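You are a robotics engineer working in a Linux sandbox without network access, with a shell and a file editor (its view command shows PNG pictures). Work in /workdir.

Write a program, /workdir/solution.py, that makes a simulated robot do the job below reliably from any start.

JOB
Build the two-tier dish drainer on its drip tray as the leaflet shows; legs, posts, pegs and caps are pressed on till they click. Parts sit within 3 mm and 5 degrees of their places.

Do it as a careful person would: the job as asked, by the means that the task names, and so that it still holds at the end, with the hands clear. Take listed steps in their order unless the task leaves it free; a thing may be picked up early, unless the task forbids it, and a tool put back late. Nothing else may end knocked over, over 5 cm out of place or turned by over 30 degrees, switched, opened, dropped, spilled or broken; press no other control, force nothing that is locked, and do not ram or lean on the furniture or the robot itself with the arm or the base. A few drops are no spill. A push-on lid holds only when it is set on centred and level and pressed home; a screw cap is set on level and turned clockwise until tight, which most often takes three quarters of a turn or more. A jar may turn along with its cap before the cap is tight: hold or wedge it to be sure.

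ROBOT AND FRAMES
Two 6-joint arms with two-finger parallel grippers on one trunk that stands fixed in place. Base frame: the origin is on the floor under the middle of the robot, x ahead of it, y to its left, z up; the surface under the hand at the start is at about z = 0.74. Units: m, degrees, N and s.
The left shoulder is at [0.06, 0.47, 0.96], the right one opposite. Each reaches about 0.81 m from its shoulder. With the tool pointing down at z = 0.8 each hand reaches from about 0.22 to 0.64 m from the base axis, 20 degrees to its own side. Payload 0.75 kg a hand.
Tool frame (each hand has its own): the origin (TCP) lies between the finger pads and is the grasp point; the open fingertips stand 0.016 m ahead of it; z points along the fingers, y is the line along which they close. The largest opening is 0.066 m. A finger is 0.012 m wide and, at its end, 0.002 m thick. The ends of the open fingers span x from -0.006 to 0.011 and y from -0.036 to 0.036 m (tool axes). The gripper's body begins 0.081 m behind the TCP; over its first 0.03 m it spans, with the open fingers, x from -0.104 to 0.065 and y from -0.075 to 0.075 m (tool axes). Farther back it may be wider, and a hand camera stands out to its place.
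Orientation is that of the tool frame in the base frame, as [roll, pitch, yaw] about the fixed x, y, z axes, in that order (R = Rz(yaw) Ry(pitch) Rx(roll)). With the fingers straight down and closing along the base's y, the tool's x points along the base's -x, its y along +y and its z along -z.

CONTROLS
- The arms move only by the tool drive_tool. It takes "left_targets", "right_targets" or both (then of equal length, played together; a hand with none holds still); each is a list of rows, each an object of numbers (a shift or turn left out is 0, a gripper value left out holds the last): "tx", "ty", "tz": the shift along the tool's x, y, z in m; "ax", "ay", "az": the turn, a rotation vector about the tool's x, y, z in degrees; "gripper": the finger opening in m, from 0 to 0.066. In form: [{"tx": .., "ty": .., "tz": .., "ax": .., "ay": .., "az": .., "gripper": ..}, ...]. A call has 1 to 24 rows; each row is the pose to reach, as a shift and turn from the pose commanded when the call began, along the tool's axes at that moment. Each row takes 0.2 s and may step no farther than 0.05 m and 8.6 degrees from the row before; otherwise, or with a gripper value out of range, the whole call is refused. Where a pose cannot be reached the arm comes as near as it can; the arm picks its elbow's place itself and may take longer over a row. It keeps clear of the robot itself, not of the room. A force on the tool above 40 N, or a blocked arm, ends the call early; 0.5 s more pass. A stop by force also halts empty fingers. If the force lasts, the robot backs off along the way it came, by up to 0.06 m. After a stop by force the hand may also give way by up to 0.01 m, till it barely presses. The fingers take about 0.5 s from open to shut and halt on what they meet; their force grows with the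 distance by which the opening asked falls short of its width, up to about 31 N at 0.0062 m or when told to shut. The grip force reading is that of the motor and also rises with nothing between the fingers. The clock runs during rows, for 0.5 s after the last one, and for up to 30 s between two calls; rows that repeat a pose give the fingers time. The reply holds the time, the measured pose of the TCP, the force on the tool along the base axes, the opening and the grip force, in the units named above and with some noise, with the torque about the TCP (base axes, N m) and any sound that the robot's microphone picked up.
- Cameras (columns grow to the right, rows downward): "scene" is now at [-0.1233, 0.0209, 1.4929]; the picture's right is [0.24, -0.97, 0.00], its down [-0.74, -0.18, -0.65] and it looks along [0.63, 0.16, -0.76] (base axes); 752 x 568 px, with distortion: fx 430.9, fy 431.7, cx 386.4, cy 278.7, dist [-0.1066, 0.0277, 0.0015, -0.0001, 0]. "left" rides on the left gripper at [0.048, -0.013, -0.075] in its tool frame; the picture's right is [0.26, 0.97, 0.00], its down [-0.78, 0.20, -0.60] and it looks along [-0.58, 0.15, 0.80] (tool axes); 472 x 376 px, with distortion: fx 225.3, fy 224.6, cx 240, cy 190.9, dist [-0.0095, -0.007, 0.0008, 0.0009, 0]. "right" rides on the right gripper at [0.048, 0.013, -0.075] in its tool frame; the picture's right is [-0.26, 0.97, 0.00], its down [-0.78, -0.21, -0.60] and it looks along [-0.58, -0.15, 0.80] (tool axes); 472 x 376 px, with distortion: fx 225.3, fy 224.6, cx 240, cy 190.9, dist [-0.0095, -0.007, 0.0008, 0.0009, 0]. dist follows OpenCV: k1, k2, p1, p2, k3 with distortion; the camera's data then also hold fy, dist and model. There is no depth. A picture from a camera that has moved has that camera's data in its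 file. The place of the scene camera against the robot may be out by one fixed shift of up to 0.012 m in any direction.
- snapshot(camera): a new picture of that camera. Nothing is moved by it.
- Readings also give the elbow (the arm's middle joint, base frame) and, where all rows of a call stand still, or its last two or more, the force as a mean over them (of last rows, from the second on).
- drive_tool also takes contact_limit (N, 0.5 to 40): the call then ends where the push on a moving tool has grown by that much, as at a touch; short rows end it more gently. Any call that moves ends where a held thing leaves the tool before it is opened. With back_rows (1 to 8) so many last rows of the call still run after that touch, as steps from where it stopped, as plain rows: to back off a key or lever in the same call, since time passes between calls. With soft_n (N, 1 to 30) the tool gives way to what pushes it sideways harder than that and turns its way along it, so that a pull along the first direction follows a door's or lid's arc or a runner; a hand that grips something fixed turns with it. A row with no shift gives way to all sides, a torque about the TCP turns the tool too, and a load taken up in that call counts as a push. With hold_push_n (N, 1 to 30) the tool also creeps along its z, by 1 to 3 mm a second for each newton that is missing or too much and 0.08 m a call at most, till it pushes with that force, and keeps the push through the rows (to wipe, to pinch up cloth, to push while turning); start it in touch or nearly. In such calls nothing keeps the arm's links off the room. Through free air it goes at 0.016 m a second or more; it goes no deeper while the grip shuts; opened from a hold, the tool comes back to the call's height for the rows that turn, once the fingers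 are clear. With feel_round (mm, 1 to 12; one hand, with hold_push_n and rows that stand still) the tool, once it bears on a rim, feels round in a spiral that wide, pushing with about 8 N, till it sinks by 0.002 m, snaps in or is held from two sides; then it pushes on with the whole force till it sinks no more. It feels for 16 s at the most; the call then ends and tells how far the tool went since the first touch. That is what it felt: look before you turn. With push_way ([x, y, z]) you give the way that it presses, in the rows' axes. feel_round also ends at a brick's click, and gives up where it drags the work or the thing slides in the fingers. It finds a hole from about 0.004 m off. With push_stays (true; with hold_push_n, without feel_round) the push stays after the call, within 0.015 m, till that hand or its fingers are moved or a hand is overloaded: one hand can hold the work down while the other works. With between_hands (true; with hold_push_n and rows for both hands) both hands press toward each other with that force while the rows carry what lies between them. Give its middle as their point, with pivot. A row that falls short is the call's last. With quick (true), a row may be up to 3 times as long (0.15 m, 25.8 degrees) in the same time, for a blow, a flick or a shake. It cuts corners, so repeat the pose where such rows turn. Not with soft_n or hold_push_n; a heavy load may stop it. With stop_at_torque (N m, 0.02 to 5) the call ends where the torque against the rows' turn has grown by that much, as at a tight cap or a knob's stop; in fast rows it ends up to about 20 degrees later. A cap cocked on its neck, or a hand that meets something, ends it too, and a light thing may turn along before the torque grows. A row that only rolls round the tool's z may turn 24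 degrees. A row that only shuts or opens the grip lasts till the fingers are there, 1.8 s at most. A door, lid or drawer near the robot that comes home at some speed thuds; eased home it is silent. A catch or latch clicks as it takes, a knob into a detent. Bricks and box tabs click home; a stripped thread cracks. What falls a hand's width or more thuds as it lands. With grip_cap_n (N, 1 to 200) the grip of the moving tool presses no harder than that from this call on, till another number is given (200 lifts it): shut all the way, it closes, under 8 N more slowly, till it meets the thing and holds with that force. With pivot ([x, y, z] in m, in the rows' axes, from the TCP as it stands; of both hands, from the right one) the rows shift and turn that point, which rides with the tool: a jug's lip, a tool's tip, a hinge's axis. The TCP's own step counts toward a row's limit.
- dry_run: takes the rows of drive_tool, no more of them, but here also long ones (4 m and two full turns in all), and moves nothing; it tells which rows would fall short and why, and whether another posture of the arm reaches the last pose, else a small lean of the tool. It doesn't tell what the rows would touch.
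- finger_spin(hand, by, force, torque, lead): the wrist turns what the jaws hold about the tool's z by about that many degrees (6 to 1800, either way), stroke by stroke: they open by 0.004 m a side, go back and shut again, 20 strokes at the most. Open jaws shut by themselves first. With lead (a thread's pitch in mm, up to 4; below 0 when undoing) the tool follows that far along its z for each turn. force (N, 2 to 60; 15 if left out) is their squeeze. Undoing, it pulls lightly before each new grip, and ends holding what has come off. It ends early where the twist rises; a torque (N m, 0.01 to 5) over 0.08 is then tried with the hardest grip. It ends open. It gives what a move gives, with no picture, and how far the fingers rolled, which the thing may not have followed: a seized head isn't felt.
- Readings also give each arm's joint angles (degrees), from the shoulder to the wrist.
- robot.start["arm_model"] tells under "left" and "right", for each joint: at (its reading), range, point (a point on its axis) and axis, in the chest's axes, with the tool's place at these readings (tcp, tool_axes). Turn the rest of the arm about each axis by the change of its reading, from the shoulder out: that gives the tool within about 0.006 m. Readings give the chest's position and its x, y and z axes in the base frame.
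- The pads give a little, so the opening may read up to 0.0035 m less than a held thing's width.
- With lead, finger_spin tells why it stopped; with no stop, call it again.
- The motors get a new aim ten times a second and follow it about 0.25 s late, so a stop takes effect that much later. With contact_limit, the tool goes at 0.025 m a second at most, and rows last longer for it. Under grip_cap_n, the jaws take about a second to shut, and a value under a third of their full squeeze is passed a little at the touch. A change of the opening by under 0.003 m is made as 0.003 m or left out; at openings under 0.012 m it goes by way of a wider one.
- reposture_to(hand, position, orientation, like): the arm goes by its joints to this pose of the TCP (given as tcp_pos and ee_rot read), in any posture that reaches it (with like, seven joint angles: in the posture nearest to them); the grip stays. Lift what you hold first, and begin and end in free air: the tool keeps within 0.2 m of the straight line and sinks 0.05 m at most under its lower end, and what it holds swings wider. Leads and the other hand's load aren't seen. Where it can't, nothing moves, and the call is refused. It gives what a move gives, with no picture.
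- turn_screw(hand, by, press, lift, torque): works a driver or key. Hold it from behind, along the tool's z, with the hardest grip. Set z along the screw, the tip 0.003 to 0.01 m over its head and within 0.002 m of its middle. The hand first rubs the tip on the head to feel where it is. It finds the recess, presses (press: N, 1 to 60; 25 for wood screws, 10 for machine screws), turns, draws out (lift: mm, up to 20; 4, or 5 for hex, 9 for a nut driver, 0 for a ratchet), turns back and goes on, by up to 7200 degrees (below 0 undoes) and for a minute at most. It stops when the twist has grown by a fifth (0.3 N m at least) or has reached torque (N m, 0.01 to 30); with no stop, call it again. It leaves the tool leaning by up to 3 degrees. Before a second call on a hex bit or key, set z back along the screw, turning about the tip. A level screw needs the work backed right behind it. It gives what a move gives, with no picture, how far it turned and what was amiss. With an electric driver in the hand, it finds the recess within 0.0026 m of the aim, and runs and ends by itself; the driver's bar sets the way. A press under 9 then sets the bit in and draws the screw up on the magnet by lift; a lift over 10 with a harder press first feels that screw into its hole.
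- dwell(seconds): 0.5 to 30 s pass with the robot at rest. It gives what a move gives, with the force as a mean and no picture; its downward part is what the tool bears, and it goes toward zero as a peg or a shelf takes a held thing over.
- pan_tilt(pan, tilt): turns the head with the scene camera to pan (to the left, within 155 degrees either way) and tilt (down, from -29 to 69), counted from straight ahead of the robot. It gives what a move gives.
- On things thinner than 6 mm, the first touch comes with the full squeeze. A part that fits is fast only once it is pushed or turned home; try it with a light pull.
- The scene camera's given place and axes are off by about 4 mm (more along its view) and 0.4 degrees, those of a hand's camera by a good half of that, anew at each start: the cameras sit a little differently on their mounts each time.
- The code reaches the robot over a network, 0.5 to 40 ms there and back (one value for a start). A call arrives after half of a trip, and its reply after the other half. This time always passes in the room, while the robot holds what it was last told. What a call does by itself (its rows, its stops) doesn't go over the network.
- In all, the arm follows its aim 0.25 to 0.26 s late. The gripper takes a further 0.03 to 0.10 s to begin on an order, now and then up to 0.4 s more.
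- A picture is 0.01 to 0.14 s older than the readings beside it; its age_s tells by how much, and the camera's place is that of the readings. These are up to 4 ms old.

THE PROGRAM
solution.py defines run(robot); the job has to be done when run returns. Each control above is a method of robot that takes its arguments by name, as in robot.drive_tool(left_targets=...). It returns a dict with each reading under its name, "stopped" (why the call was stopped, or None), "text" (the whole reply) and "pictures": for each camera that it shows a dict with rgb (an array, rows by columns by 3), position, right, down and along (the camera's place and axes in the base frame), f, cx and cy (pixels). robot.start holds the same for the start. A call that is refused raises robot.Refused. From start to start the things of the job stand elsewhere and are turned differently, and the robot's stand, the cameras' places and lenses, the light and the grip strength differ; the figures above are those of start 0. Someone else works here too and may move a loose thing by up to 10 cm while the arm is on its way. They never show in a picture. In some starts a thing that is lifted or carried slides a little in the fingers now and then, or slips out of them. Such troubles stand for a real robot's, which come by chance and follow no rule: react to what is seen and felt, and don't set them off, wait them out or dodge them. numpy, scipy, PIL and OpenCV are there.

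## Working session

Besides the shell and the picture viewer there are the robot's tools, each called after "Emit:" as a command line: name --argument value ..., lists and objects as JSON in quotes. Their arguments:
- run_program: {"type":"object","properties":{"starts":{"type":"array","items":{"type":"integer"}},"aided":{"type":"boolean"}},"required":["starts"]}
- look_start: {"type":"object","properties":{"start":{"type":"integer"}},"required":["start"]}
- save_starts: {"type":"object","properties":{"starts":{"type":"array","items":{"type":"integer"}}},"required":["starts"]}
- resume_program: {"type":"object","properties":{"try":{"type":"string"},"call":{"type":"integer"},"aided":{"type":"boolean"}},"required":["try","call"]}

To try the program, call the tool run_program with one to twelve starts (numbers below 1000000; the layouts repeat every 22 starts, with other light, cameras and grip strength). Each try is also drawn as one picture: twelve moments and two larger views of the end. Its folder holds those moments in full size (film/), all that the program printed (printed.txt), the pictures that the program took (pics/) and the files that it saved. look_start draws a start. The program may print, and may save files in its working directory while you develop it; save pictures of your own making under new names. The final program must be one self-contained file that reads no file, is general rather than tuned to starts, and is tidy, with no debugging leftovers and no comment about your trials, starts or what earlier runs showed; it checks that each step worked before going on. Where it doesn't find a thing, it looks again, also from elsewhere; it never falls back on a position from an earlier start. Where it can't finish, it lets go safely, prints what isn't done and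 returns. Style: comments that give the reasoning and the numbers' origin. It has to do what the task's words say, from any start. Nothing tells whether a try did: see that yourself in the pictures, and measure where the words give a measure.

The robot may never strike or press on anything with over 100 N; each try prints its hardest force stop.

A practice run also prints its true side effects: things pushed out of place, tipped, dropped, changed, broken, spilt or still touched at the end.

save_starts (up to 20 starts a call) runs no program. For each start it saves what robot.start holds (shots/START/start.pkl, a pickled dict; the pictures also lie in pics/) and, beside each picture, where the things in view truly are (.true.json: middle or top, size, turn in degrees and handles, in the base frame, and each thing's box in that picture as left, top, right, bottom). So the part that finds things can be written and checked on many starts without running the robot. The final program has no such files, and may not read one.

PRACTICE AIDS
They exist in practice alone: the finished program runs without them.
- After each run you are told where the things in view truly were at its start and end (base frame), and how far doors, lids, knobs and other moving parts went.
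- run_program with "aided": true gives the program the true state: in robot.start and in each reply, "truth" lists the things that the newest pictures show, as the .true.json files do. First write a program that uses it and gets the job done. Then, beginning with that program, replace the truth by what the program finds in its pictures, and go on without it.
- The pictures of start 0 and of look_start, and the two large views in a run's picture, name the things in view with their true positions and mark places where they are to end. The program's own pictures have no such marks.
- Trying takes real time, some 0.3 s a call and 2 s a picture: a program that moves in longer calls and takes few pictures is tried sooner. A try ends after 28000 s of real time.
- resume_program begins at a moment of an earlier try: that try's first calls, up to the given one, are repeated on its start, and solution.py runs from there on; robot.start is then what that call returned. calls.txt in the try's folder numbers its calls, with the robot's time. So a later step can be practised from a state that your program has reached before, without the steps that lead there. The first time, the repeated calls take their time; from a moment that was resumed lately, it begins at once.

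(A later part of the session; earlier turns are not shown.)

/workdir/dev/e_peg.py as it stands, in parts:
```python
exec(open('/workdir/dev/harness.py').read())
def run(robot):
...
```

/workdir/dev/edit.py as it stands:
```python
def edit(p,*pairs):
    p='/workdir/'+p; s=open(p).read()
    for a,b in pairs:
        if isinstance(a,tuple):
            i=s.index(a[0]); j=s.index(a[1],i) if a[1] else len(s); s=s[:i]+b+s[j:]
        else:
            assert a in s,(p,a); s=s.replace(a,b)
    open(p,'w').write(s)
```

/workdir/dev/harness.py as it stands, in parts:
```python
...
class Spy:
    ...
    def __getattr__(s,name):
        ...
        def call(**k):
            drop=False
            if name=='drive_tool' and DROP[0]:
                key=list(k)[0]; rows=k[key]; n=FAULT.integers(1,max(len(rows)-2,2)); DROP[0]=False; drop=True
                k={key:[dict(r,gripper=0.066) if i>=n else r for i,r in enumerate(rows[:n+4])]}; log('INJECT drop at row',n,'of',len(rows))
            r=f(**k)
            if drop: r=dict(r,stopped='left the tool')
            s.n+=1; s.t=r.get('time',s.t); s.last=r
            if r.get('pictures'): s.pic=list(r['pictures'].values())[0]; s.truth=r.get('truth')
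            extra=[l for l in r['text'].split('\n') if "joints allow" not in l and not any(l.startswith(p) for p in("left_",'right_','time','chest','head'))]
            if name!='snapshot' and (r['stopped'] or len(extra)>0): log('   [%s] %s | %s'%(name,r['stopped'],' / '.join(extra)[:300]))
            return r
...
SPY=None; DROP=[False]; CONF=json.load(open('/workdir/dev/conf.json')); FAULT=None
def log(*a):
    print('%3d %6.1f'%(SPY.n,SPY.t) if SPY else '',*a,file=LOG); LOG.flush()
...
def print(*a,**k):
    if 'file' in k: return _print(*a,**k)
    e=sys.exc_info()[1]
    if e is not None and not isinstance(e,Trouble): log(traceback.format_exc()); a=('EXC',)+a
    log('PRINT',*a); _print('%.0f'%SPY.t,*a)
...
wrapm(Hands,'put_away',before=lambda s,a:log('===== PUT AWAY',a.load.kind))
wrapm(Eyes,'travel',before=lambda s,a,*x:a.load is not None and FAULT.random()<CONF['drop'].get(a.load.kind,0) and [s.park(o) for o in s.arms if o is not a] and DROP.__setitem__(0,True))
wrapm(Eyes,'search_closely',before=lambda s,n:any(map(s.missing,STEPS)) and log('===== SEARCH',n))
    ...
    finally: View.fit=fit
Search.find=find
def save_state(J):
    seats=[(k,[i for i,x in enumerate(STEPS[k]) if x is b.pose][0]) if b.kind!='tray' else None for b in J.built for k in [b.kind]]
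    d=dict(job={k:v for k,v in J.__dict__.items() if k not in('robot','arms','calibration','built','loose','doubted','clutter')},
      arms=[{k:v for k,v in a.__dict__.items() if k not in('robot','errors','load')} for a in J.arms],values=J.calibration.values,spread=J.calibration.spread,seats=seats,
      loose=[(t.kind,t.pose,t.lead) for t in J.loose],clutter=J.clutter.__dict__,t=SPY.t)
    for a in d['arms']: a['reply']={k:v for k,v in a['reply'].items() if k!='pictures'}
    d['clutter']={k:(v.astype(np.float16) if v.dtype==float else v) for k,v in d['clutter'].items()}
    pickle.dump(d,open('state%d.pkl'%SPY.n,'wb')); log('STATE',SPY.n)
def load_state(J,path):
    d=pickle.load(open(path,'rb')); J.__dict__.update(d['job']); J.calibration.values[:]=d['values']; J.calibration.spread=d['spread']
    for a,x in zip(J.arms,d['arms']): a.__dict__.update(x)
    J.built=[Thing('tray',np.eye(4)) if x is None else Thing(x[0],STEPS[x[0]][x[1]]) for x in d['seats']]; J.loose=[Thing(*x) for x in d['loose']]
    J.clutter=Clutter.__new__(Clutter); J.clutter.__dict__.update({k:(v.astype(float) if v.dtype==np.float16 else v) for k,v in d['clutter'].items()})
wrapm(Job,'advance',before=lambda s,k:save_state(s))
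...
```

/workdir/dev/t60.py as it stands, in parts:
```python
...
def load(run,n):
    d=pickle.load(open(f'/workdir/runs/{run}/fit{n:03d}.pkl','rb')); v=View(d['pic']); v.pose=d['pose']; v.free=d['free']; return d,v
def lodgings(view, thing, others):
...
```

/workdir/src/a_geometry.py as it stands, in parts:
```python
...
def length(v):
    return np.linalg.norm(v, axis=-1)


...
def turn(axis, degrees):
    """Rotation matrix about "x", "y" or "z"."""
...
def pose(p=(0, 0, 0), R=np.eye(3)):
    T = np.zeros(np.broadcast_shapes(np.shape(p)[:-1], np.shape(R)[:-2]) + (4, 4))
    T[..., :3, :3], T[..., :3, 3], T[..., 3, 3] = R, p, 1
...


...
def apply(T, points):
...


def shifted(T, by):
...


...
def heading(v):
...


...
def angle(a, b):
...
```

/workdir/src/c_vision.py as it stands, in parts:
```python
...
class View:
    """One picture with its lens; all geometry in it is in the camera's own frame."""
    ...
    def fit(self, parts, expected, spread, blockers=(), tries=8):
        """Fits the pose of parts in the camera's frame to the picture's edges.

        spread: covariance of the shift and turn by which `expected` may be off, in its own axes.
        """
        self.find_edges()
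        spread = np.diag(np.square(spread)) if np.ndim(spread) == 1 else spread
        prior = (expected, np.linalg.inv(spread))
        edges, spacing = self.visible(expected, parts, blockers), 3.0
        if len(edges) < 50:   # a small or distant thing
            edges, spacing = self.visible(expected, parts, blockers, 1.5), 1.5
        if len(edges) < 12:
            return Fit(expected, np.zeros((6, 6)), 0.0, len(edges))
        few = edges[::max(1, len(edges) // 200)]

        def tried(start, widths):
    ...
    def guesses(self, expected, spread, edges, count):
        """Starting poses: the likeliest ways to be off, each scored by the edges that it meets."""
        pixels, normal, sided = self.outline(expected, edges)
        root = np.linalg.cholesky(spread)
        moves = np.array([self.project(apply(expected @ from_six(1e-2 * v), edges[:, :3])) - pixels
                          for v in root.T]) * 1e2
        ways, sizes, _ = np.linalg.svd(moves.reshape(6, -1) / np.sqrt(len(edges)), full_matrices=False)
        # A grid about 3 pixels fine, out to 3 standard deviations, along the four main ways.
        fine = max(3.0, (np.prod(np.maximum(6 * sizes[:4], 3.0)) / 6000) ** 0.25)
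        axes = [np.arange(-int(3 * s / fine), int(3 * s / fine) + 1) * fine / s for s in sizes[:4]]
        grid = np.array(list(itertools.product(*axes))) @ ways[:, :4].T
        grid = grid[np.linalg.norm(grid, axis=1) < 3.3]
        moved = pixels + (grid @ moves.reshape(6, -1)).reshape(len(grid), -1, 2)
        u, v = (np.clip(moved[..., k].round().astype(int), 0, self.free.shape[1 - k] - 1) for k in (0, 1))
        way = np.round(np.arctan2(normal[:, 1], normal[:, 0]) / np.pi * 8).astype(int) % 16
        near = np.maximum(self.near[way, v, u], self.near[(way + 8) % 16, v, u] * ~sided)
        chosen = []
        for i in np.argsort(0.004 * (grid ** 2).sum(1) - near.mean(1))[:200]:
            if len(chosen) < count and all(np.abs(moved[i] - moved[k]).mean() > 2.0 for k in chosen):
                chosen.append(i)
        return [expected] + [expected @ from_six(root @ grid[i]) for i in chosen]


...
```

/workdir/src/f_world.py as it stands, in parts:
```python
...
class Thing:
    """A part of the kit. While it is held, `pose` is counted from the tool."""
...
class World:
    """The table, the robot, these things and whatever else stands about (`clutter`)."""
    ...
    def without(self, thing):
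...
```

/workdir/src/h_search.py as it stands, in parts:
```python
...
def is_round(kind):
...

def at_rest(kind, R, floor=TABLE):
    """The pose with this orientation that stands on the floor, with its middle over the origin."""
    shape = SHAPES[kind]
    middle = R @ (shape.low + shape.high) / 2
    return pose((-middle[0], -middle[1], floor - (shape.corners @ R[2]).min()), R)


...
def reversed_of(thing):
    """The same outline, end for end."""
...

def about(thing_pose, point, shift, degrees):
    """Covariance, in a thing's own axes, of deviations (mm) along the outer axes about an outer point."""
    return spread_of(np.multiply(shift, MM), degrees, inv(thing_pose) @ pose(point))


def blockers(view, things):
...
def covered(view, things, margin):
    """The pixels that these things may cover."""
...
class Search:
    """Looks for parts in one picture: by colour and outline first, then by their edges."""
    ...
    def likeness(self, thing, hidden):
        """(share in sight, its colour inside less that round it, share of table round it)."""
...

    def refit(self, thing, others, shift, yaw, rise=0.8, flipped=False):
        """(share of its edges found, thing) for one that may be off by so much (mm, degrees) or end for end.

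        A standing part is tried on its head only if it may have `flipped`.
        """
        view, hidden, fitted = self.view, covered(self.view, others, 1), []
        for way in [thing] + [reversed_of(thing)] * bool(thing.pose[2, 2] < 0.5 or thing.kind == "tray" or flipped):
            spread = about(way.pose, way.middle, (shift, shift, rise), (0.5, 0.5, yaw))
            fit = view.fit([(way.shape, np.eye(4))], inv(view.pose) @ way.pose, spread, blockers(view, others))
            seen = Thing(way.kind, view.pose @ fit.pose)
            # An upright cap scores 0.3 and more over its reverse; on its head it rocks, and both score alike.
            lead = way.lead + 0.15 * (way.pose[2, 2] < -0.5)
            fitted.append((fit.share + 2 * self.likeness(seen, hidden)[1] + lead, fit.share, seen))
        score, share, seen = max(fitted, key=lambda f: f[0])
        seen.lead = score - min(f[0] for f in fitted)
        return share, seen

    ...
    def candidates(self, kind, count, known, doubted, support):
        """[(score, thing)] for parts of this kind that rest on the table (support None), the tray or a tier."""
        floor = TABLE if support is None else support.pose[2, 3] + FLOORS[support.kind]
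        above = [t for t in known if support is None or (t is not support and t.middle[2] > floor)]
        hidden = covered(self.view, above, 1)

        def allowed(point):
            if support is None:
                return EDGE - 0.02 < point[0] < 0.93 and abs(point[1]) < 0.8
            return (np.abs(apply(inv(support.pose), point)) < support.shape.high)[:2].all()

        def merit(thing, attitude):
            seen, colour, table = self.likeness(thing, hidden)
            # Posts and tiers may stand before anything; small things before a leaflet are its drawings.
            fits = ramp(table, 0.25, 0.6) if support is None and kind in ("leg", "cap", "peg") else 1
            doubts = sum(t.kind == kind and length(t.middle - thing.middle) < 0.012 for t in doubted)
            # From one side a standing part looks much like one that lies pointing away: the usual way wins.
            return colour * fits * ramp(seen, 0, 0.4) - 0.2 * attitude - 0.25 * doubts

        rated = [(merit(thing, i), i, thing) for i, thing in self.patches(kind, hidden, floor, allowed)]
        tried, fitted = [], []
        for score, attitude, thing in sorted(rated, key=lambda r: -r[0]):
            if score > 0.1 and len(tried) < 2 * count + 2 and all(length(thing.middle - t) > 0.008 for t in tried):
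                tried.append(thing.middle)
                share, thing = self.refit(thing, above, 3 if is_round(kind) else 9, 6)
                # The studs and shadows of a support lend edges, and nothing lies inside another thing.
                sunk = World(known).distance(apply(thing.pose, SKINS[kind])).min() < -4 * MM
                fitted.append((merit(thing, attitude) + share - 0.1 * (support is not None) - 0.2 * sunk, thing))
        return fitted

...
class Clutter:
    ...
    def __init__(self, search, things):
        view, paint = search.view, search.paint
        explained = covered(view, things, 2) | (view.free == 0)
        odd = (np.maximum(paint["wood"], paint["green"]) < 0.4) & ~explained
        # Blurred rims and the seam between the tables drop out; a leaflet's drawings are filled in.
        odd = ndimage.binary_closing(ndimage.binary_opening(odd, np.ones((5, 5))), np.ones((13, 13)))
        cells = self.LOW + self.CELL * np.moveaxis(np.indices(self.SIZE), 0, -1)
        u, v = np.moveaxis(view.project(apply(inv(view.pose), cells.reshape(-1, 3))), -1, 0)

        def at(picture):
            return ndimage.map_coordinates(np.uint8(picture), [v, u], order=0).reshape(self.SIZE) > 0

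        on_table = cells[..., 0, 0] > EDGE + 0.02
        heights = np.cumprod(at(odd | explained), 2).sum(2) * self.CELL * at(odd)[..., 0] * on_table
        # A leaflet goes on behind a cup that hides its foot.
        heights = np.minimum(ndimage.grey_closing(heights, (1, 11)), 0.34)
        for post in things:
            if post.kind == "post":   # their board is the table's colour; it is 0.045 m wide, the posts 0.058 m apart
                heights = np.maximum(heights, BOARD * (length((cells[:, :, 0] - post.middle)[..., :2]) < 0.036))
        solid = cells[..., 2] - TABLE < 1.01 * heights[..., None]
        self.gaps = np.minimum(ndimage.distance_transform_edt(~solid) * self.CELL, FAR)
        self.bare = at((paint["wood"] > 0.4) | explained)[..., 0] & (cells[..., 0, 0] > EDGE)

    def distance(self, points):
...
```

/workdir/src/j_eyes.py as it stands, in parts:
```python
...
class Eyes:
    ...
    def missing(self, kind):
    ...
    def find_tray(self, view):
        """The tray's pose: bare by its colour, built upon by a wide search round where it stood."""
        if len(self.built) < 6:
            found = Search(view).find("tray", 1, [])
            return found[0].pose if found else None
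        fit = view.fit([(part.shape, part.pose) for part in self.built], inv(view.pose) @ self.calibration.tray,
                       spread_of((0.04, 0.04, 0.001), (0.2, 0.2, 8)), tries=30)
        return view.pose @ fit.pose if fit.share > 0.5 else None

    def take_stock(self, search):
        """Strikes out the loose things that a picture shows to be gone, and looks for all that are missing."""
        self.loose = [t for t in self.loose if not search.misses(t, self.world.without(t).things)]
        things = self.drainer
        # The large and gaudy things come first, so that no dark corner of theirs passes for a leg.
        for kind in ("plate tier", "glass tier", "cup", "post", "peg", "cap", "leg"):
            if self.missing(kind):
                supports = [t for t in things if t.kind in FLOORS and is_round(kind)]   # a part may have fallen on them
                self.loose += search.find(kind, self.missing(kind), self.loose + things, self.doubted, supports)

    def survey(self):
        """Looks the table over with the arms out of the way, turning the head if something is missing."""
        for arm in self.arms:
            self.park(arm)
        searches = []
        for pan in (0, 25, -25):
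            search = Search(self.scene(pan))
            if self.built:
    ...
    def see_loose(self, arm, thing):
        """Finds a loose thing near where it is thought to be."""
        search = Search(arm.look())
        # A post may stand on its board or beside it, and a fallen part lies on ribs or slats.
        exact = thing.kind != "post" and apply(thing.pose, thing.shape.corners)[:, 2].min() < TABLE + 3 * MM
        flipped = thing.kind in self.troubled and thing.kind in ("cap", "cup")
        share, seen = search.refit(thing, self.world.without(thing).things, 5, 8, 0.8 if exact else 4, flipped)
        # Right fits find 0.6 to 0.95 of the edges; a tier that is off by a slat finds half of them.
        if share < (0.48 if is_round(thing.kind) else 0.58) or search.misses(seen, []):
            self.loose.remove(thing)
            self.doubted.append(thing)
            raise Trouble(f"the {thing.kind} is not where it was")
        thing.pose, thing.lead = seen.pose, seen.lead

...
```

```bash
cd /workdir/dev; cat > e.py <<'EOF'
from edit import edit
edit('src/h_search.py',
('''def about(thing_pose''','''def lodgings(thing, eye, world):
    """Where on its line of sight a thing that is turned so comes to rest: on the table, or on other things."""
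    toward, lowest = eye - thing.middle, TABLE - apply(thing.pose, thing.shape.corners)[:, 2].min()
    T = shifted(thing.pose, np.outer(lowest + np.arange(0, 0.22, 0.004), toward / toward[2]))
    free = world.distance(apply(T, SKINS[thing.kind]).reshape(-1, 3), 0.005).reshape(len(T), -1).min(1) > -3 * MM
    return [Thing(thing.kind, P) for P in T[free & ~np.r_[False, free[:-1]]]]


def about(thing_pose'''),
('''    def refit(self, thing, others, shift, yaw, rise=0.8, flipped=False):
        """(share of its edges found, thing) for one that may be off by so much (mm, degrees) or end for end.

        A standing part is tried on its head only if it may have `flipped`.
        """
        view, hidden, fitted = self.view, covered(self.view, others, 1), []
        for way in [thing] + [reversed_of(thing)] * bool(thing.pose[2, 2] < 0.5 or thing.kind == "tray" or flipped):
            spread = about(way.pose, way.middle, (shift, shift, rise), (0.5, 0.5, yaw))
            fit = view.fit([(way.shape, np.eye(4))], inv(view.pose) @ way.pose, spread, blockers(view, others))
            seen = Thing(way.kind, view.pose @ fit.pose)
''','''    def fitted(self, thing, others, shifts, turns):
        """(share of its edges found, thing) for one that may be off by so much (mm, degrees; base axes)."""
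        fit = self.view.fit([(thing.shape, np.eye(4))], inv(self.view.pose) @ thing.pose,
                            about(thing.pose, thing.middle, shifts, turns), blockers(self.view, others))
        return fit.share, Thing(thing.kind, self.view.pose @ fit.pose)

    def refit(self, thing, others, shifts, turns, flipped=False):
        """The same, for one that may also lie end for end; standing, only if it may have `flipped`."""
        hidden, fitted = covered(self.view, others, 1), []
        lying = is_round(thing.kind) and thing.pose[2, 2] < 0.5
        for way in [thing] + [reversed_of(thing)] * bool(lying or thing.kind == "tray" or flipped):
            share, seen = self.fitted(way, others, shifts, turns)
'''),
('''fitted.append((fit.share + 2 * self.likeness(seen, hidden)[1] + lead, fit.share, seen))''',
 '''fitted.append((share + 2 * self.likeness(seen, hidden)[1] + lead, share, seen))'''),
('''            if support is None:
                return EDGE - 0.02 < point[0] < 0.93 and abs(point[1]) < 0.8
''','''            if support is None:
                return on_table(point)
'''),
('''                share, thing = self.refit(thing, above, 3 if is_round(kind) else 9, 6)
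''','''                share, thing = self.refit(thing, above, (3, 3, 0.8) if is_round(kind) else (9, 9, 0.8), (0.5, 0.5, 6))
'''),
('''def at_rest(''','''def on_table(point):
    return EDGE - 0.02 < point[0] < 0.93 and abs(point[1]) < 0.8


def at_rest('''),
('''        return found


class Clutter''','''        return found

    def find_lodged(self, kind, known):
        """A list with the tier of this kind that has fallen, and may lie aslant on anything, or an empty one."""
        eye, world, hidden = self.view.pose[:3, 3], World(known), self.view.free == 0
        patches = sorted(((self.likeness(t, hidden)[1], t) for _, t in self.patches(kind, hidden, TABLE, on_table)),
                         key=lambda p: -p[0])
        slopes = [turn("z", way) @ turn("y", tilt) @ turn("z", -way)
                  for tilt, step in ((0, 360), (14, 90), (30, 45)) for way in range(0, 360, step)]
        best = [(0.87, None)]
        for thing in [t for colour, t in patches if colour > 0.15][:2]:
            ways = [Thing(kind, thing.pose @ pose(R=R)) for R in slopes]
            fits = [self.fitted(t, known, (9, 9, 6), (4, 4, 6)) for way in ways for t in lodgings(way, eye, world)]
            # Its slope shows well, its distance poorly: that follows from what it has to rest on.
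            for _, seen in sorted(fits, key=lambda f: -f[0])[:3]:
                for resting in lodgings(seen, eye, world):
                    share, resting = self.fitted(resting, known, (4, 4, 4), (2, 2, 2))
                    best.append((share + self.likeness(resting, hidden)[1], resting))
        return [t for t in [max(best, key=lambda b: b[0])[1]] if t is not None]


class Clutter'''),
('''        on_table = cells[..., 0, 0] > EDGE + 0.02
        heights = np.cumprod(at(odd | explained), 2).sum(2) * self.CELL * at(odd)[..., 0] * on_table
''','''        heights = np.cumprod(at(odd | explained), 2).sum(2) * self.CELL * at(odd)[..., 0] * (cells[..., 0, 0] > EDGE + 0.02)
'''))
edit('src/j_eyes.py',
('''            if self.missing(kind):
                supports''','''            if self.missing(kind) and kind in self.troubled and not is_round(kind):
                self.loose += search.find_lodged(kind, self.loose + things)
            elif self.missing(kind):
                supports'''),
('''        flipped = thing.kind in self.troubled and thing.kind in ("cap", "cup")
        share, seen = search.refit(thing, self.world.without(thing).things, 5, 8, 0.8 if exact else 4, flipped)
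''','''        shifts, turns = (5, 5, 0.8 if exact else 4), (0.5, 0.5, 8)
        if thing.kind in self.troubled and not is_round(thing.kind):
            shifts, turns = (6, 6, 6), (2, 2, 4)
        flipped = thing.kind in self.troubled and thing.kind in ("cap", "cup")
        share, seen = search.refit(thing, self.world.without(thing).things, shifts, turns, flipped)
'''))
edit('src/c_vision.py',
('''        spread = np.diag(np.square(spread)) if np.ndim(spread) == 1 else spread
''',''),
('''        grid = np.array(list(itertools.product(*axes))) @ ways[:, :4].T
        grid = grid[np.linalg.norm(grid, axis=1) < 3.3]
        moved = pixels + (grid @ moves.reshape(6, -1)).reshape(len(grid), -1, 2)
''','''        offs = grid(*axes) @ ways[:, :4].T
        offs = offs[length(offs) < 3.3]
        moved = pixels + (offs @ moves.reshape(6, -1)).reshape(len(offs), -1, 2)
'''),
('(grid ** 2).sum(1)','(offs ** 2).sum(1)'),('root @ grid[i]','root @ offs[i]'))
edit('dev/harness.py',
('''            if name=='drive_tool' and DROP[0]:
                key=list(k)[0]; rows=k[key]; n=FAULT.integers(1,max(len(rows)-2,2)); DROP[0]=False; drop=True
''','''            if name=='drive_tool' and DROP[0]>1: DROP[0]-=1
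            elif name=='drive_tool' and DROP[0]:
                key=list(k)[0]; rows=k[key]; n=FAULT.integers(1,max(len(rows)-2,2)); DROP[0]=0; drop=True
'''),
('''DROP.__setitem__(0,True))''','''DROP.__setitem__(0,FAULT.integers(1,CONF.get('late',1)+1)))'''),
('''else 1)
''','''else CONF.get('seed',1))
'''),
('''Search.find=find
''','''Search.find=find
_lodged=Search.find_lodged
def find_lodged(self,kind,known):
    View.fit=_fit; t=time.process_time()
    try: r=_lodged(self,kind,known)
    finally: View.fit=fit
    tr=[(x['centre'],x['tilt'],x['yaw']) for x in SPY.truth or [] if x['name']==kind]
    log(' LODGED',[(x.middle*1e3,angle(x.pose[:3,2],UP).round(),heading(x.pose[:3,0]).round()) for x in r],'truth',tr,'%.0fs'%(time.process_time()-t))
    pickle.dump(dict(pic=SPY.pic,pose=self.view.pose,free=self.view.free,kind=kind,known=[(x.kind,x.pose) for x in known],truth=tr),open('lodged%d.pkl'%SPY.n,'wb'))
    return r
Search.find_lodged=find_lodged
_undone=Job.undone
Job.undone=lambda s:{} if len(s.built)>CONF.get('stop',99) else _undone(s)
'''))
EOF
python e.py; grep -n "refit(\|\.fit(" ../src/*.py | cut -c1-140
cat > t61.py <<'EOF'
from t60 import *
exec(open('/workdir/src/h_search.py').read())
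for n in (187,188,189,193,195):
    d,v=load('032_start205',n); S=Search(v); t0=time.time()
    known=[Thing(k,v.pose@d['fit']@T) for k,T in d['parts']]+[Thing(k,v.pose@T) for k,T in d['blockers'] if k!='glass tier']
    r=S.find_lodged('glass tier',known); print(n,[(t.middle*1e3,t.pose[:3,2]) for t in r],'%.1f'%(time.time()-t0))
    if n==187: th=r[0]
for n in (192,198,204):
    d,v=load('032_start205',n); S=Search(v)
    s,t=S.refit(th,[Thing(k,v.pose@T) for k,T in d['blockers']],(6,6,6),(2,2,4)); print(s,t.middle*1e3,t.pose[:3,2])
EOF
python t61.py
```

```text
../src/h_search.py:179:        fit = self.view.fit([(thing.shape, np.eye(4))], inv(self.view.pose) @ thing.pose,
../src/h_search.py:183:    def refit(self, thing, others, shifts, turns, flipped=False):
../src/h_search.py:225:                share, thing = self.refit(thing, above, (3, 3, 0.8) if is_round(kind) else (9, 9, 0.8), (0.5, 0.5, 6)
../src/j_eyes.py:77:        fit = view.fit([(part.shape, part.pose) for part in self.built], expected, 2.25 * spread,
../src/j_eyes.py:146:        fit = view.fit([(part.shape, part.pose) for part in self.built], inv(view.pose) @ self.calibration.tray,
../src/j_eyes.py:223:        share, seen = search.refit(thing, self.world.without(thing).things, shifts, turns, flipped)
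../src/j_eyes.py:238:            return view.fit([(load.shape, np.eye(4))], inv(arm.eye) @ T, spread, in_the_way)
../src/k_hands.py:253:        fit = view.fit([(part.shape, np.eye(4))], inv(view.pose) @ thing.pose,
187 [(array([ 486.82, -425.35,  784.64]), array([-0.1 , -0.12,  0.99]))] 7.6
188 [(array([ 497.07, -434.57,  775.89]), array([-0.11, -0.11,  0.99]))] 9.5
189 [(array([ 497.13, -431.21,  773.39]), array([-0.11, -0.11,  0.99]))] 5.4
193 [(array([ 497.53, -431.56,  773.29]), array([-0.11, -0.11,  0.99]))] 5.4
195 [(array([ 496.83, -430.74,  773.52]), array([-0.11, -0.11,  0.99]))] 4.9
0.6999053025528673 [ 497.06 -430.53  772.88] [-0.11 -0.13  0.99]
0.7229604916536851 [ 496.86 -429.55  772.94] [-0.11 -0.12  0.99]
0.6884141935412618 [ 497.26 -430.65  772.85] [-0.11 -0.13  0.99]
```

```bash
cd /workdir/dev; echo '{"drop":{"plate tier":0.6,"glass tier":0.6},"late":3,"stop":11}' > conf.json
```

```text
(no output)
```

Emit:
run_program --starts '[205,401,402,403,404,405]' --aided true

```text
start 205: the program ran to its end; ended at 964 s after 527 calls; force stops 0; side effects: none; picture: runs/033_start205/film.png
truly, at the start (base frame, m): drip tray middle [0.49, -0.13, 0.751], turned -90.0 degrees; cutlery cup middle [0.62, -0.477, 0.783], turned 87.0 degrees; plate tier middle [0.344, 0.243, 0.761], turned 126.0 degrees; glass tier middle [0.391, -0.55, 0.761], turned -131.0 degrees; short leg middle [0.641, -0.136, 0.75], turned -171.0 degrees; long post middle [0.639, 0.194, 0.801], turned -89.0 degrees; corner cap middle [0.363, -0.287, 0.751], turned 13.0 degrees; short leg middle [0.368, 0.059, 0.75], turned 108.0 degrees; long post middle [0.64, 0.136, 0.801], turned -89.0 degrees; corner cap middle [0.319, -0.337, 0.751], turned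 -39.0 degrees; short leg middle [0.276, -0.105, 0.75], turned 84.0 degrees; long post middle [0.641, 0.078, 0.801], turned -89.0 degrees; corner cap middle [0.348, -0.117, 0.751], turned 91.0 degrees; short leg middle [0.344, -0.045, 0.75], turned 26.0 degrees; long post middle [0.641, 0.02, 0.801], turned -89.0 degrees; corner cap middle [0.315, -0.289, 0.751], turned -63.0 degrees
truly, at the end (base frame, m): drip tray middle [0.487, -0.133, 0.751], turned -91.0 degrees; cutlery cup middle [0.485, -0.258, 0.789], turned 138.0 degrees; plate tier middle [0.487, -0.097, 0.801], turned -91.0 degrees; glass tier middle [0.487, -0.098, 0.926], turned 89.0 degrees; short leg middle [0.42, -0.206, 0.771], turned 154.0 degrees; long post middle [0.424, 0.014, 0.864], turned -128.0 degrees; corner cap middle [0.363, -0.287, 0.751], turned 13.0 degrees; short leg middle [0.554, 0.011, 0.771], turned -110.0 degrees; long post middle [0.42, -0.206, 0.864], turned -158.0 degrees; corner cap middle [0.319, -0.337, 0.751], turned -39.0 degrees; short leg middle [0.55, -0.209, 0.771], turned -110.0 degrees; long post middle [0.55, -0.208, 0.864], turned 24.0 degrees; corner cap middle [0.348, -0.117, 0.751], turned 91.0 degrees; short leg middle [0.424, 0.014, 0.771], turned -79.0 degrees; long post middle [0.554, 0.012, 0.864], turned -81.0 degrees; corner cap middle [0.315, -0.289, 0.751], turned -63.0 degrees
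885 Looking the work over: the glass tier slipped out of the right hand
964 built 11 of 18, cpu 95

start 401: the program ran to its end; ended at 874 s after 479 calls; force stops 0; side effects: none; picture: runs/033_start401/film.png
truly, at the start (base frame, m): drip tray middle [0.491, -0.032, 0.751], turned -94.0 degrees; cutlery cup middle [0.629, -0.325, 0.783], turned 170.0 degrees; plate tier middle [0.406, 0.298, 0.761], turned -85.0 degrees; glass tier middle [0.455, -0.367, 0.761], turned -77.0 degrees; short leg middle [0.585, 0.227, 0.75], turned -122.0 degrees; long post middle [0.651, 0.361, 0.801], turned -91.0 degrees; corner cap middle [0.324, 0.07, 0.751], turned -169.0 degrees; short leg middle [0.304, -0.204, 0.75], turned -62.0 degrees; long post middle [0.65, 0.303, 0.801], turned -91.0 degrees; corner cap middle [0.314, -0.395, 0.751], turned -145.0 degrees; short leg middle [0.283, -0.102, 0.75], turned -76.0 degrees; long post middle [0.649, 0.245, 0.801], turned -91.0 degrees; corner cap middle [0.296, 0.015, 0.751], turned 67.0 degrees; short leg middle [0.318, -0.038, 0.75], turned 138.0 degrees; long post middle [0.648, 0.187, 0.801], turned -91.0 degrees; corner cap middle [0.287, 0.163, 0.751], turned 36.0 degrees
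truly, at the end (base frame, m): drip tray middle [0.499, -0.049, 0.751], turned -94.0 degrees; cutlery cup middle [0.491, -0.175, 0.789], turned -142.0 degrees; plate tier middle [0.502, -0.014, 0.801], turned 86.0 degrees; glass tier middle [0.502, -0.013, 0.926], turned -94.0 degrees; short leg middle [0.574, 0.091, 0.771], turned -174.0 degrees; long post middle [0.445, 0.1, 0.864], turned -136.0 degrees; corner cap middle [0.324, 0.07, 0.751], turned -169.0 degrees; short leg middle [0.445, 0.1, 0.771], turned -146.0 degrees; long post middle [0.429, -0.119, 0.864], turned -110.0 degrees; corner cap middle [0.314, -0.395, 0.751], turned -145.0 degrees; short leg middle [0.429, -0.12, 0.771], turned -175.0 degrees; long post middle [0.559, -0.129, 0.864], turned -147.0 degrees; corner cap middle [0.296, 0.015, 0.751], turned 67.0 degrees; short leg middle [0.559, -0.129, 0.771], turned 174.0 degrees; long post middle [0.575, 0.091, 0.864], turned -100.0 degrees; corner cap middle [0.287, 0.163, 0.751], turned 36.0 degrees
673 Looking the work over: the glass tier slipped out of the right hand
807 Looking the work over: the left hand has no room
874 built 11 of 18, cpu 152

start 402: the program ran to its end; ended at 910 s after 506 calls; force stops 0; side effects: none; picture: runs/033_start402/film.png
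truly, at the start (base frame, m): drip tray middle [0.484, -0.135, 0.751], turned -93.0 degrees; cutlery cup middle [0.633, -0.183, 0.783], turned 112.0 degrees; plate tier middle [0.457, 0.174, 0.761], turned -90.0 degrees; glass tier middle [0.483, -0.499, 0.761], turned -92.0 degrees; short leg middle [0.308, 0.19, 0.75], turned -166.0 degrees; long post middle [0.634, 0.283, 0.801], turned -86.0 degrees; corner cap middle [0.344, -0.391, 0.751], turned -142.0 degrees; short leg middle [0.334, 0.04, 0.75], turned 142.0 degrees; long post middle [0.639, 0.225, 0.801], turned -86.0 degrees; corner cap middle [0.351, -0.127, 0.751], turned -95.0 degrees; short leg middle [0.33, -0.027, 0.75], turned 178.0 degrees; long post middle [0.643, 0.168, 0.801], turned -86.0 degrees; corner cap middle [0.287, -0.128, 0.751], turned 152.0 degrees; short leg middle [0.309, -0.27, 0.75], turned 167.0 degrees; long post middle [0.648, 0.11, 0.801], turned -86.0 degrees; corner cap middle [0.331, -0.073, 0.751], turned -94.0 degrees
truly, at the end (base frame, m): drip tray middle [0.477, -0.137, 0.751], turned -92.0 degrees; cutlery cup middle [0.472, -0.262, 0.789], turned 163.0 degrees; plate tier middle [0.478, -0.102, 0.801], turned -92.0 degrees; glass tier middle [0.479, -0.102, 0.926], turned -92.0 degrees; short leg middle [0.418, 0.01, 0.771], turned -90.0 degrees; long post middle [0.538, -0.215, 0.864], turned 39.0 degrees; corner cap middle [0.344, -0.391, 0.751], turned -142.0 degrees; short leg middle [0.547, 0.005, 0.771], turned -169.0 degrees; long post middle [0.418, 0.01, 0.864], turned -128.0 degrees; corner cap middle [0.351, -0.127, 0.751], turned -95.0 degrees; short leg middle [0.539, -0.215, 0.771], turned 157.0 degrees; long post middle [0.548, 0.005,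 0.864], turned -115.0 degrees; corner cap middle [0.287, -0.128, 0.751], turned 152.0 degrees; short leg middle [0.409, -0.21, 0.771], turned 166.0 degrees; long post middle [0.408, -0.209, 0.864], turned -105.0 degrees; corner cap middle [0.331, -0.073, 0.751], turned -94.0 degrees
230 Looking the work over: the leg is not where it was
482 Looking the work over: the post slipped out of the left hand
663 Looking the work over: the glass tier slipped out of the right hand
799 Looking the work over: no glass tier can be brought to its seat
910 built 11 of 18, cpu 138

start 403: the program ran to its end; ended at 987 s after 538 calls; force stops 0; side effects: none; picture: runs/033_start403/film.png
truly, at the start (base frame, m): drip tray middle [0.49, -0.13, 0.751], turned -90.0 degrees; cutlery cup middle [0.62, -0.477, 0.783], turned 87.0 degrees; plate tier middle [0.344, 0.243, 0.761], turned 126.0 degrees; glass tier middle [0.391, -0.55, 0.761], turned -131.0 degrees; short leg middle [0.641, -0.136, 0.75], turned -171.0 degrees; long post middle [0.639, 0.194, 0.801], turned -89.0 degrees; corner cap middle [0.363, -0.287, 0.751], turned 13.0 degrees; short leg middle [0.368, 0.059, 0.75], turned 108.0 degrees; long post middle [0.64, 0.136, 0.801], turned -89.0 degrees; corner cap middle [0.319, -0.337, 0.751], turned -39.0 degrees; short leg middle [0.276, -0.105, 0.75], turned 84.0 degrees; long post middle [0.641, 0.078, 0.801], turned -89.0 degrees; corner cap middle [0.348, -0.117, 0.751], turned 91.0 degrees; short leg middle [0.344, -0.045, 0.75], turned 26.0 degrees; long post middle [0.641, 0.02, 0.801], turned -89.0 degrees; corner cap middle [0.315, -0.289, 0.751], turned -63.0 degrees
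truly, at the end (base frame, m): drip tray middle [0.488, -0.133, 0.751], turned -91.0 degrees; cutlery cup middle [0.487, -0.257, 0.789], turned 158.0 degrees; plate tier middle [0.489, -0.098, 0.801], turned -91.0 degrees; glass tier middle [0.49, -0.098, 0.926], turned 89.0 degrees; short leg middle [0.423, -0.207, 0.771], turned -70.0 degrees; long post middle [0.423, -0.208, 0.864], turned -82.0 degrees; corner cap middle [0.363, -0.287, 0.751], turned 13.0 degrees; short leg middle [0.555, 0.012, 0.771], turned -109.0 degrees; long post middle [0.553, -0.209, 0.864], turned 3.0 degrees; corner cap middle [0.319, -0.337, 0.751], turned -39.0 degrees; short leg middle [0.553, -0.208, 0.771], turned 159.0 degrees; long post middle [0.425, 0.012, 0.864], turned -134.0 degrees; corner cap middle [0.348, -0.117, 0.751], turned 91.0 degrees; short leg middle [0.425, 0.013, 0.771], turned -79.0 degrees; long post middle [0.555, 0.011, 0.864], turned -80.0 degrees; corner cap middle [0.315, -0.289, 0.751], turned -63.0 degrees
452 Looking the work over: the plate tier slipped out of the left hand
491 Looking the work over: the plate tier slipped out of the left hand
557 Looking the work over: the cup is not where it was
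881 Looking the work over: the glass tier slipped out of the right hand
917 Looking the work over: the glass tier slipped out of the right hand
987 built 11 of 18, cpu 113

start 404: the program ran to its end; ended at 648 s after 391 calls; force stops 0; side effects: none; picture: runs/033_start404/film.png
truly, at the start (base frame, m): drip tray middle [0.513, 0.077, 0.751], turned -91.0 degrees; cutlery cup middle [0.576, -0.351, 0.783], turned -180.0 degrees; plate tier middle [0.44, 0.392, 0.761], turned -90.0 degrees; glass tier middle [0.397, -0.369, 0.761], turned 117.0 degrees; short leg middle [0.368, 0.024, 0.75], turned 4.0 degrees; long post middle [0.568, 0.467, 0.801], turned -83.0 degrees; corner cap middle [0.334, -0.188, 0.751], turned 3.0 degrees; short leg middle [0.3, 0.352, 0.75], turned 54.0 degrees; long post middle [0.575, 0.41, 0.801], turned -83.0 degrees; corner cap middle [0.282, -0.13, 0.751], turned 94.0 degrees; short leg middle [0.292, 0.14, 0.75], turned 94.0 degrees; long post middle [0.582, 0.352, 0.801], turned -83.0 degrees; corner cap middle [0.456, -0.135, 0.751], turned 147.0 degrees; short leg middle [0.317, 0.248, 0.75], turned -51.0 degrees; long post middle [0.588, 0.295, 0.801], turned -83.0 degrees; corner cap middle [0.365, 0.141, 0.751], turned -125.0 degrees
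truly, at the end (base frame, m): drip tray middle [0.511, 0.077, 0.751], turned -91.0 degrees; cutlery cup middle [0.509, -0.048, 0.789], turned -175.0 degrees; plate tier middle [0.511, 0.112, 0.801], turned -91.0 degrees; glass tier middle [0.511, 0.112, 0.926], turned -90.0 degrees; short leg middle [0.445, 0.003, 0.771], turned 78.0 degrees; long post middle [0.577, 0.221, 0.864], turned -95.0 degrees; corner cap middle [0.334, -0.188, 0.751], turned 3.0 degrees; short leg middle [0.448, 0.223, 0.771], turned -131.0 degrees; long post middle [0.575, 0.001, 0.864], turned -74.0 degrees; corner cap middle [0.282, -0.13, 0.751], turned 94.0 degrees; short leg middle [0.578, 0.221, 0.771], turned -140.0 degrees; long post middle [0.447, 0.223, 0.864], turned -112.0 degrees; corner cap middle [0.456, -0.135, 0.751], turned 147.0 degrees; short leg middle [0.575, 0.001, 0.771], turned 160.0 degrees; long post middle [0.445, 0.003, 0.864], turned -85.0 degrees; corner cap middle [0.365, 0.141, 0.751], turned -125.0 degrees
648 built 11 of 18, cpu 78

start 405: the program ran to its end; ended at 1536 s after 710 calls; force stops 0; side effects: none; picture: runs/033_start405/film.png
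truly, at the start (base frame, m): drip tray middle [0.49, -0.03, 0.751], turned -90.0 degrees; cutlery cup middle [0.621, -0.375, 0.783], turned -43.0 degrees; plate tier middle [0.386, 0.341, 0.761], turned 2.0 degrees; glass tier middle [0.367, -0.374, 0.761], turned -67.0 degrees; short leg middle [0.622, -0.186, 0.75], turned -15.0 degrees; long post middle [0.649, 0.294, 0.801], turned -95.0 degrees; corner cap middle [0.392, 0.168, 0.751], turned 156.0 degrees; short leg middle [0.357, 0.007, 0.75], turned 119.0 degrees; long post middle [0.644, 0.236, 0.801], turned -95.0 degrees; corner cap middle [0.284, -0.098, 0.751], turned 166.0 degrees; short leg middle [0.28, 0.125, 0.75], turned -10.0 degrees; long post middle [0.638, 0.178, 0.801], turned -95.0 degrees; corner cap middle [0.337, -0.052, 0.751], turned -7.0 degrees; short leg middle [0.445, 0.215, 0.75], turned 114.0 degrees; long post middle [0.633, 0.121, 0.801], turned -95.0 degrees; corner cap middle [0.293, 0.041, 0.751], turned 27.0 degrees
truly, at the end (base frame, m): drip tray middle [0.489, -0.032, 0.751], turned -90.0 degrees; cutlery cup middle [0.489, -0.157, 0.789], turned 8.0 degrees; plate tier middle [0.49, 0.003, 0.801], turned -90.0 degrees; glass tier middle [0.539, -0.004, 0.879], turned 82.0 degrees; short leg middle [0.554, -0.108, 0.771], turned -108.0 degrees; long post middle [0.425, 0.114, 0.864], turned -148.0 degrees; corner cap middle [0.392, 0.168, 0.751], turned 156.0 degrees; short leg middle [0.424, -0.107, 0.771], turned 152.0 degrees; long post middle [0.424, -0.106, 0.864], turned -143.0 degrees; corner cap middle [0.284, -0.098, 0.751], turned 166.0 degrees; short leg middle [0.555, 0.112, 0.771], turned -179.0 degrees; long post middle [0.555, 0.113, 0.864],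 turned -99.0 degrees; corner cap middle [0.337, -0.052, 0.751], turned -7.0 degrees; short leg middle [0.425, 0.113, 0.771], turned 52.0 degrees; long post middle [0.554, -0.107, 0.864], turned -147.0 degrees; corner cap middle [0.293, 0.041, 0.751], turned 27.0 degrees
729 Looking the work over: the glass tier slipped out of the right hand
893 Looking the work over: no glass tier can be brought to its seat
980 Looking the work over: the glass tier is not where it was
1166 Looking the work over: the glass tier is not where it was
1346 Looking the work over: no glass tier can be brought to its seat
1480 Looking the work over: the glass tier is not where it was
1536 built 10 of 18, cpu 401
```

```bash
cd /workdir; for r in 205 401 402 403 405; do echo == $r; grep -E "LODGED|PRINT|INJECT|MOVE (glass|plate)" runs/033_start$r/log.txt | sed 's/array//g; s/np.float64//g' | cut -c1-180 | head -16; done
```

```text
== 205
272  500.6 ===== MOVE plate tier [346.7 243.9 760.9] axis [ 0. -0.  1.] left lean -36 at [0, 67, 18] to seat [-35.   0.  40.]
476  863.3 ===== MOVE glass tier [ 391.8 -552.   761.6] axis [-0.  0.  1.] right lean -12 at [0, 0, 15] to seat [-35.   0. 165.]
485  882.6 INJECT drop at row 4 of 24
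486  885.2 PRINT Looking the work over: the glass tier slipped out of the right hand
490  890.7  LODGED [(([ 409.8, -540.4,  765.6]), (2.0), (61.0))] truth [([0.412, -0.541, 0.761], 0, -120.0)] 5s
491  890.7 ===== MOVE glass tier [ 409.8 -540.4  765.6] axis [-0.  0.  1.] right lean 12 at [0, 0, 15] to seat [-35.   0. 165.]
527  963.8 PRINT built 11 of 18, cpu 95
== 401
200  351.9 ===== MOVE plate tier [408.6 295.7 761.3] axis [-0. -0.  1.] left lean -24 at [0, 0, 15] to seat [-35.   0.  40.]
381  642.2 ===== MOVE glass tier [ 455.5 -370.2  761.1] axis [-0. -0.  1.] right lean 24 at [0, 0, 15] to seat [-35.   0. 165.]
393  670.4 INJECT drop at row 1 of 3
394  672.6 PRINT Looking the work over: the glass tier slipped out of the right hand
399  681.3  LODGED [] truth [([0.49, 0.001, 0.926], 0, -93.0)] 7s
401  689.6  LODGED [] truth [([0.49, 0.001, 0.926], 0, -93.0)] 7s
403  698.2  LODGED [] truth [([0.49, 0.001, 0.926], 0, -93.0)] 8s
412  717.8  LODGED [] truth [([0.49, 0.001, 0.926], 0, -93.0)] 0s
415  725.6  LODGED [] truth [([0.49, 0.001, 0.926], 0, -93.0)] 0s
418  733.0  LODGED [] truth [([0.49, 0.001, 0.926], 0, -93.0)] 0s
421  741.3  LODGED [] truth [([0.49, 0.001, 0.926], 0, -93.0)] 0s
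422  741.3  LODGED [] truth [([0.49, 0.001, 0.926], 0, -93.0)] 6s
424  752.0  LODGED [] truth [([0.49, 0.001, 0.926], 0, -93.0)] 6s
426  760.0  LODGED [] truth [([0.49, 0.001, 0.926], 0, -93.0)] 6s
428  768.0  LODGED [] truth [([0.49, 0.001, 0.926], 0, -93.0)] 8s
437  787.2  LODGED [(([490.8,   0.4, 925. ]), (1.0), (87.0))] truth [([0.49, 0.003, 0.926], 0, -93.0)] 7s
== 402
123  230.0 PRINT Looking the work over: the leg is not where it was
186  323.9 ===== MOVE plate tier [457.8 173.3 760.4] axis [0. 0. 1.] left lean -36 at [0, 67, 18] to seat [-35.   0.  40.]
282  481.5 PRINT Looking the work over: the post slipped out of the left hand
381  630.1 ===== MOVE glass tier [ 482.5 -500.9  761.3] axis [0. 0. 1.] right lean 12 at [0, 0, 15] to seat [-35.   0. 165.]
394  660.4 INJECT drop at row 7 of 10
395  662.9 PRINT Looking the work over: the glass tier slipped out of the right hand
399  670.3  LODGED [] truth [([0.495, -0.121, 0.882], 34, -96.0)] 1s
401  672.5  LODGED [] truth [([0.495, -0.121, 0.882], 34, -96.0)] 0s
403  674.7  LODGED [] truth [([0.495, -0.121, 0.882], 34, -96.0)] 4s
411  687.8  LODGED [] truth [([0.495, -0.121, 0.882], 34, -96.0)] 9s
413  700.1  LODGED [] truth [([0.495, -0.121, 0.882], 34, -96.0)] 0s
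416  704.4  LODGED [] truth [([0.495, -0.121, 0.882], 34, -96.0)] 0s
419  709.9  LODGED [] truth [([0.495, -0.121, 0.882], 34, -96.0)] 2s
420  709.9  LODGED [] truth [([0.495, -0.121, 0.882], 34, -96.0)] 0s
422  715.5  LODGED [] truth [([0.495, -0.121, 0.882], 34, -96.0)] 1s
424  717.7  LODGED [] truth [([0.495, -0.121, 0.882], 34, -96.0)] 0s
== 403
228  429.6 ===== MOVE plate tier [347.2 242.1 761.5] axis [ 0. -0.  1.] left lean -36 at [0, 67, 18] to seat [-35.   0.  40.]
237  449.2 INJECT drop at row 4 of 24
238  451.8 PRINT Looking the work over: the plate tier slipped out of the left hand
242  459.2  LODGED [(([350.3, 247.7, 761.8]), (0.0), (126.0))] truth [([0.348, 0.249, 0.761], 0, 126.0)] 6s
243  459.2 ===== MOVE plate tier [350.3 247.7 761.8] axis [ 0. -0.  1.] left lean -36 at [66, 0, 15] to seat [-35.   0.  40.]
252  485.6 INJECT drop at row 21 of 24
253  490.9 PRINT Looking the work over: the plate tier slipped out of the left hand
257  498.9  LODGED [(([485. , 103.5, 779.4]), (17.0), (170.0))] truth [([0.48, 0.105, 0.782], 16, -10.0)] 5s
258  498.9 ===== MOVE plate tier [485.  103.5 779.4] axis [0.  0.3 1. ] left lean 40 at [66, 0, 15] to seat [-35.   0.  40.]
286  557.2 PRINT Looking the work over: the cup is not where it was
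470  850.5 ===== MOVE glass tier [ 392.5 -553.8  762. ] axis [-0.  0.  1.] right lean -12 at [0, 0, 15] to seat [-35.   0. 165.]
480  875.7 INJECT drop at row 17 of 24
481  880.6 PRINT Looking the work over: the glass tier slipped out of the right hand
484  885.7  LODGED [(([ 568.9, -368.2,  778.4]), (8.0), (0.0))] truth [([0.566, -0.365, 0.779], 8, 0.0)] 5s
490  896.7 ===== MOVE glass tier [ 568.9 -368.2  778.4] axis [ 0.1 -0.   1. ] right lean 12 at [0, 0, 15] to seat [-35.   0. 165.]
500  914.6 INJECT drop at row 3 of 24
== 405
196  367.9 ===== MOVE plate tier [386.4 349.9 760.9] axis [ 0. -0.  1.] left lean -24 at [0, 0, 15] to seat [-35.   0.  40.]
411  700.1 ===== MOVE glass tier [ 368.  -367.9  761.5] axis [-0.  0.  1.] right lean -24 at [0, 0, 15] to seat [-35.   0. 165.]
421  727.9 INJECT drop at row 1 of 4
422  729.2 PRINT Looking the work over: the glass tier slipped out of the right hand
427  739.6  LODGED [] truth [([0.495, -0.003, 0.879], 31, 85.0)] 4s
429  745.6  LODGED [] truth [([0.495, -0.003, 0.879], 31, 85.0)] 3s
431  750.8  LODGED [] truth [([0.495, -0.003, 0.879], 31, 85.0)] 4s
440  766.2  LODGED [] truth [([0.495, -0.003, 0.879], 31, 85.0)] 7s
442  776.7  LODGED [] truth [([0.495, -0.003, 0.879], 31, 85.0)] 0s
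445  782.8  LODGED [] truth [([0.495, -0.003, 0.879], 31, 85.0)] 0s
448  790.0  LODGED [] truth [([0.495, -0.003, 0.879], 31, 85.0)] 4s
449  790.0  LODGED [] truth [([0.495, -0.003, 0.879], 31, 85.0)] 1s
451  800.1  LODGED [] truth [([0.495, -0.003, 0.879], 31, 85.0)] 1s
453  803.0  LODGED [] truth [([0.495, -0.003, 0.879], 31, 85.0)] 4s
455  808.7  LODGED [] truth [([0.495, -0.003, 0.879], 31, 85.0)] 4s
463  823.0  LODGED [] truth [([0.495, -0.003, 0.879], 31, 85.0)] 3s
```

View /workdir/runs/033_start405/film.png

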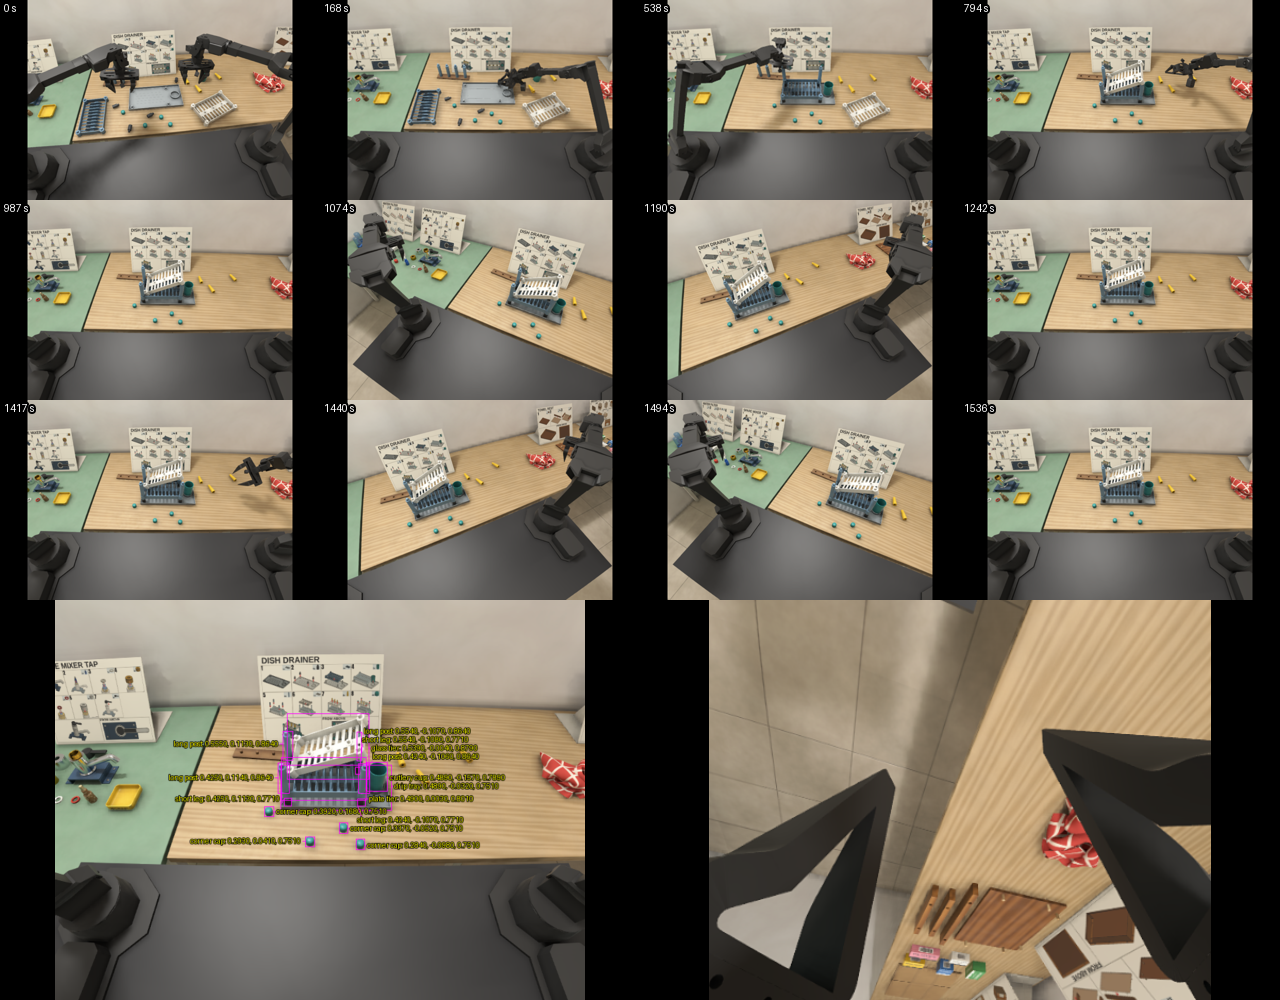

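```bash
cd /workdir; python - <<'EOF'
import glob,re
n=0
for f in sorted(glob.glob('runs/0[23]*/log.txt')):
    n+=1; closed=None; inj=-99; out=[]; kind=None
    for l in open(f):
        p=l.split()
        try: t=float(p[1])
        except: continue
        if ' closed ' in l: closed=t
        if 'start q' in l: closed=-closed if closed and closed>0 else closed
        if 'INJECT' in l: inj=t
        if 'PRINT' in l and 'slipped' in l and t-inj>12 and closed:
            out.append('%s %.0f%s'%(re.search(r'the ([a-z ]+) slipped',l.split('over:')[-1]).group(1),t-abs(closed),'*' if closed<0 else ''))
    if out: print(f[5:-8],out)
print(n)
EOF
```

```text
022_start67 ['cap 4']
022_start72 ['leg 6']
024_start95 ['peg 2']
026_start200 ['glass tier 3']
026_start209 ['leg 91*']
026_start212 ['peg 28']
026_start213 ['leg 4', 'cap 4']
031_start209 ['post 3']
031_start232 ['glass tier 5']
032_start205 ['glass tier 8']
033_start402 ['post 10']
52
```

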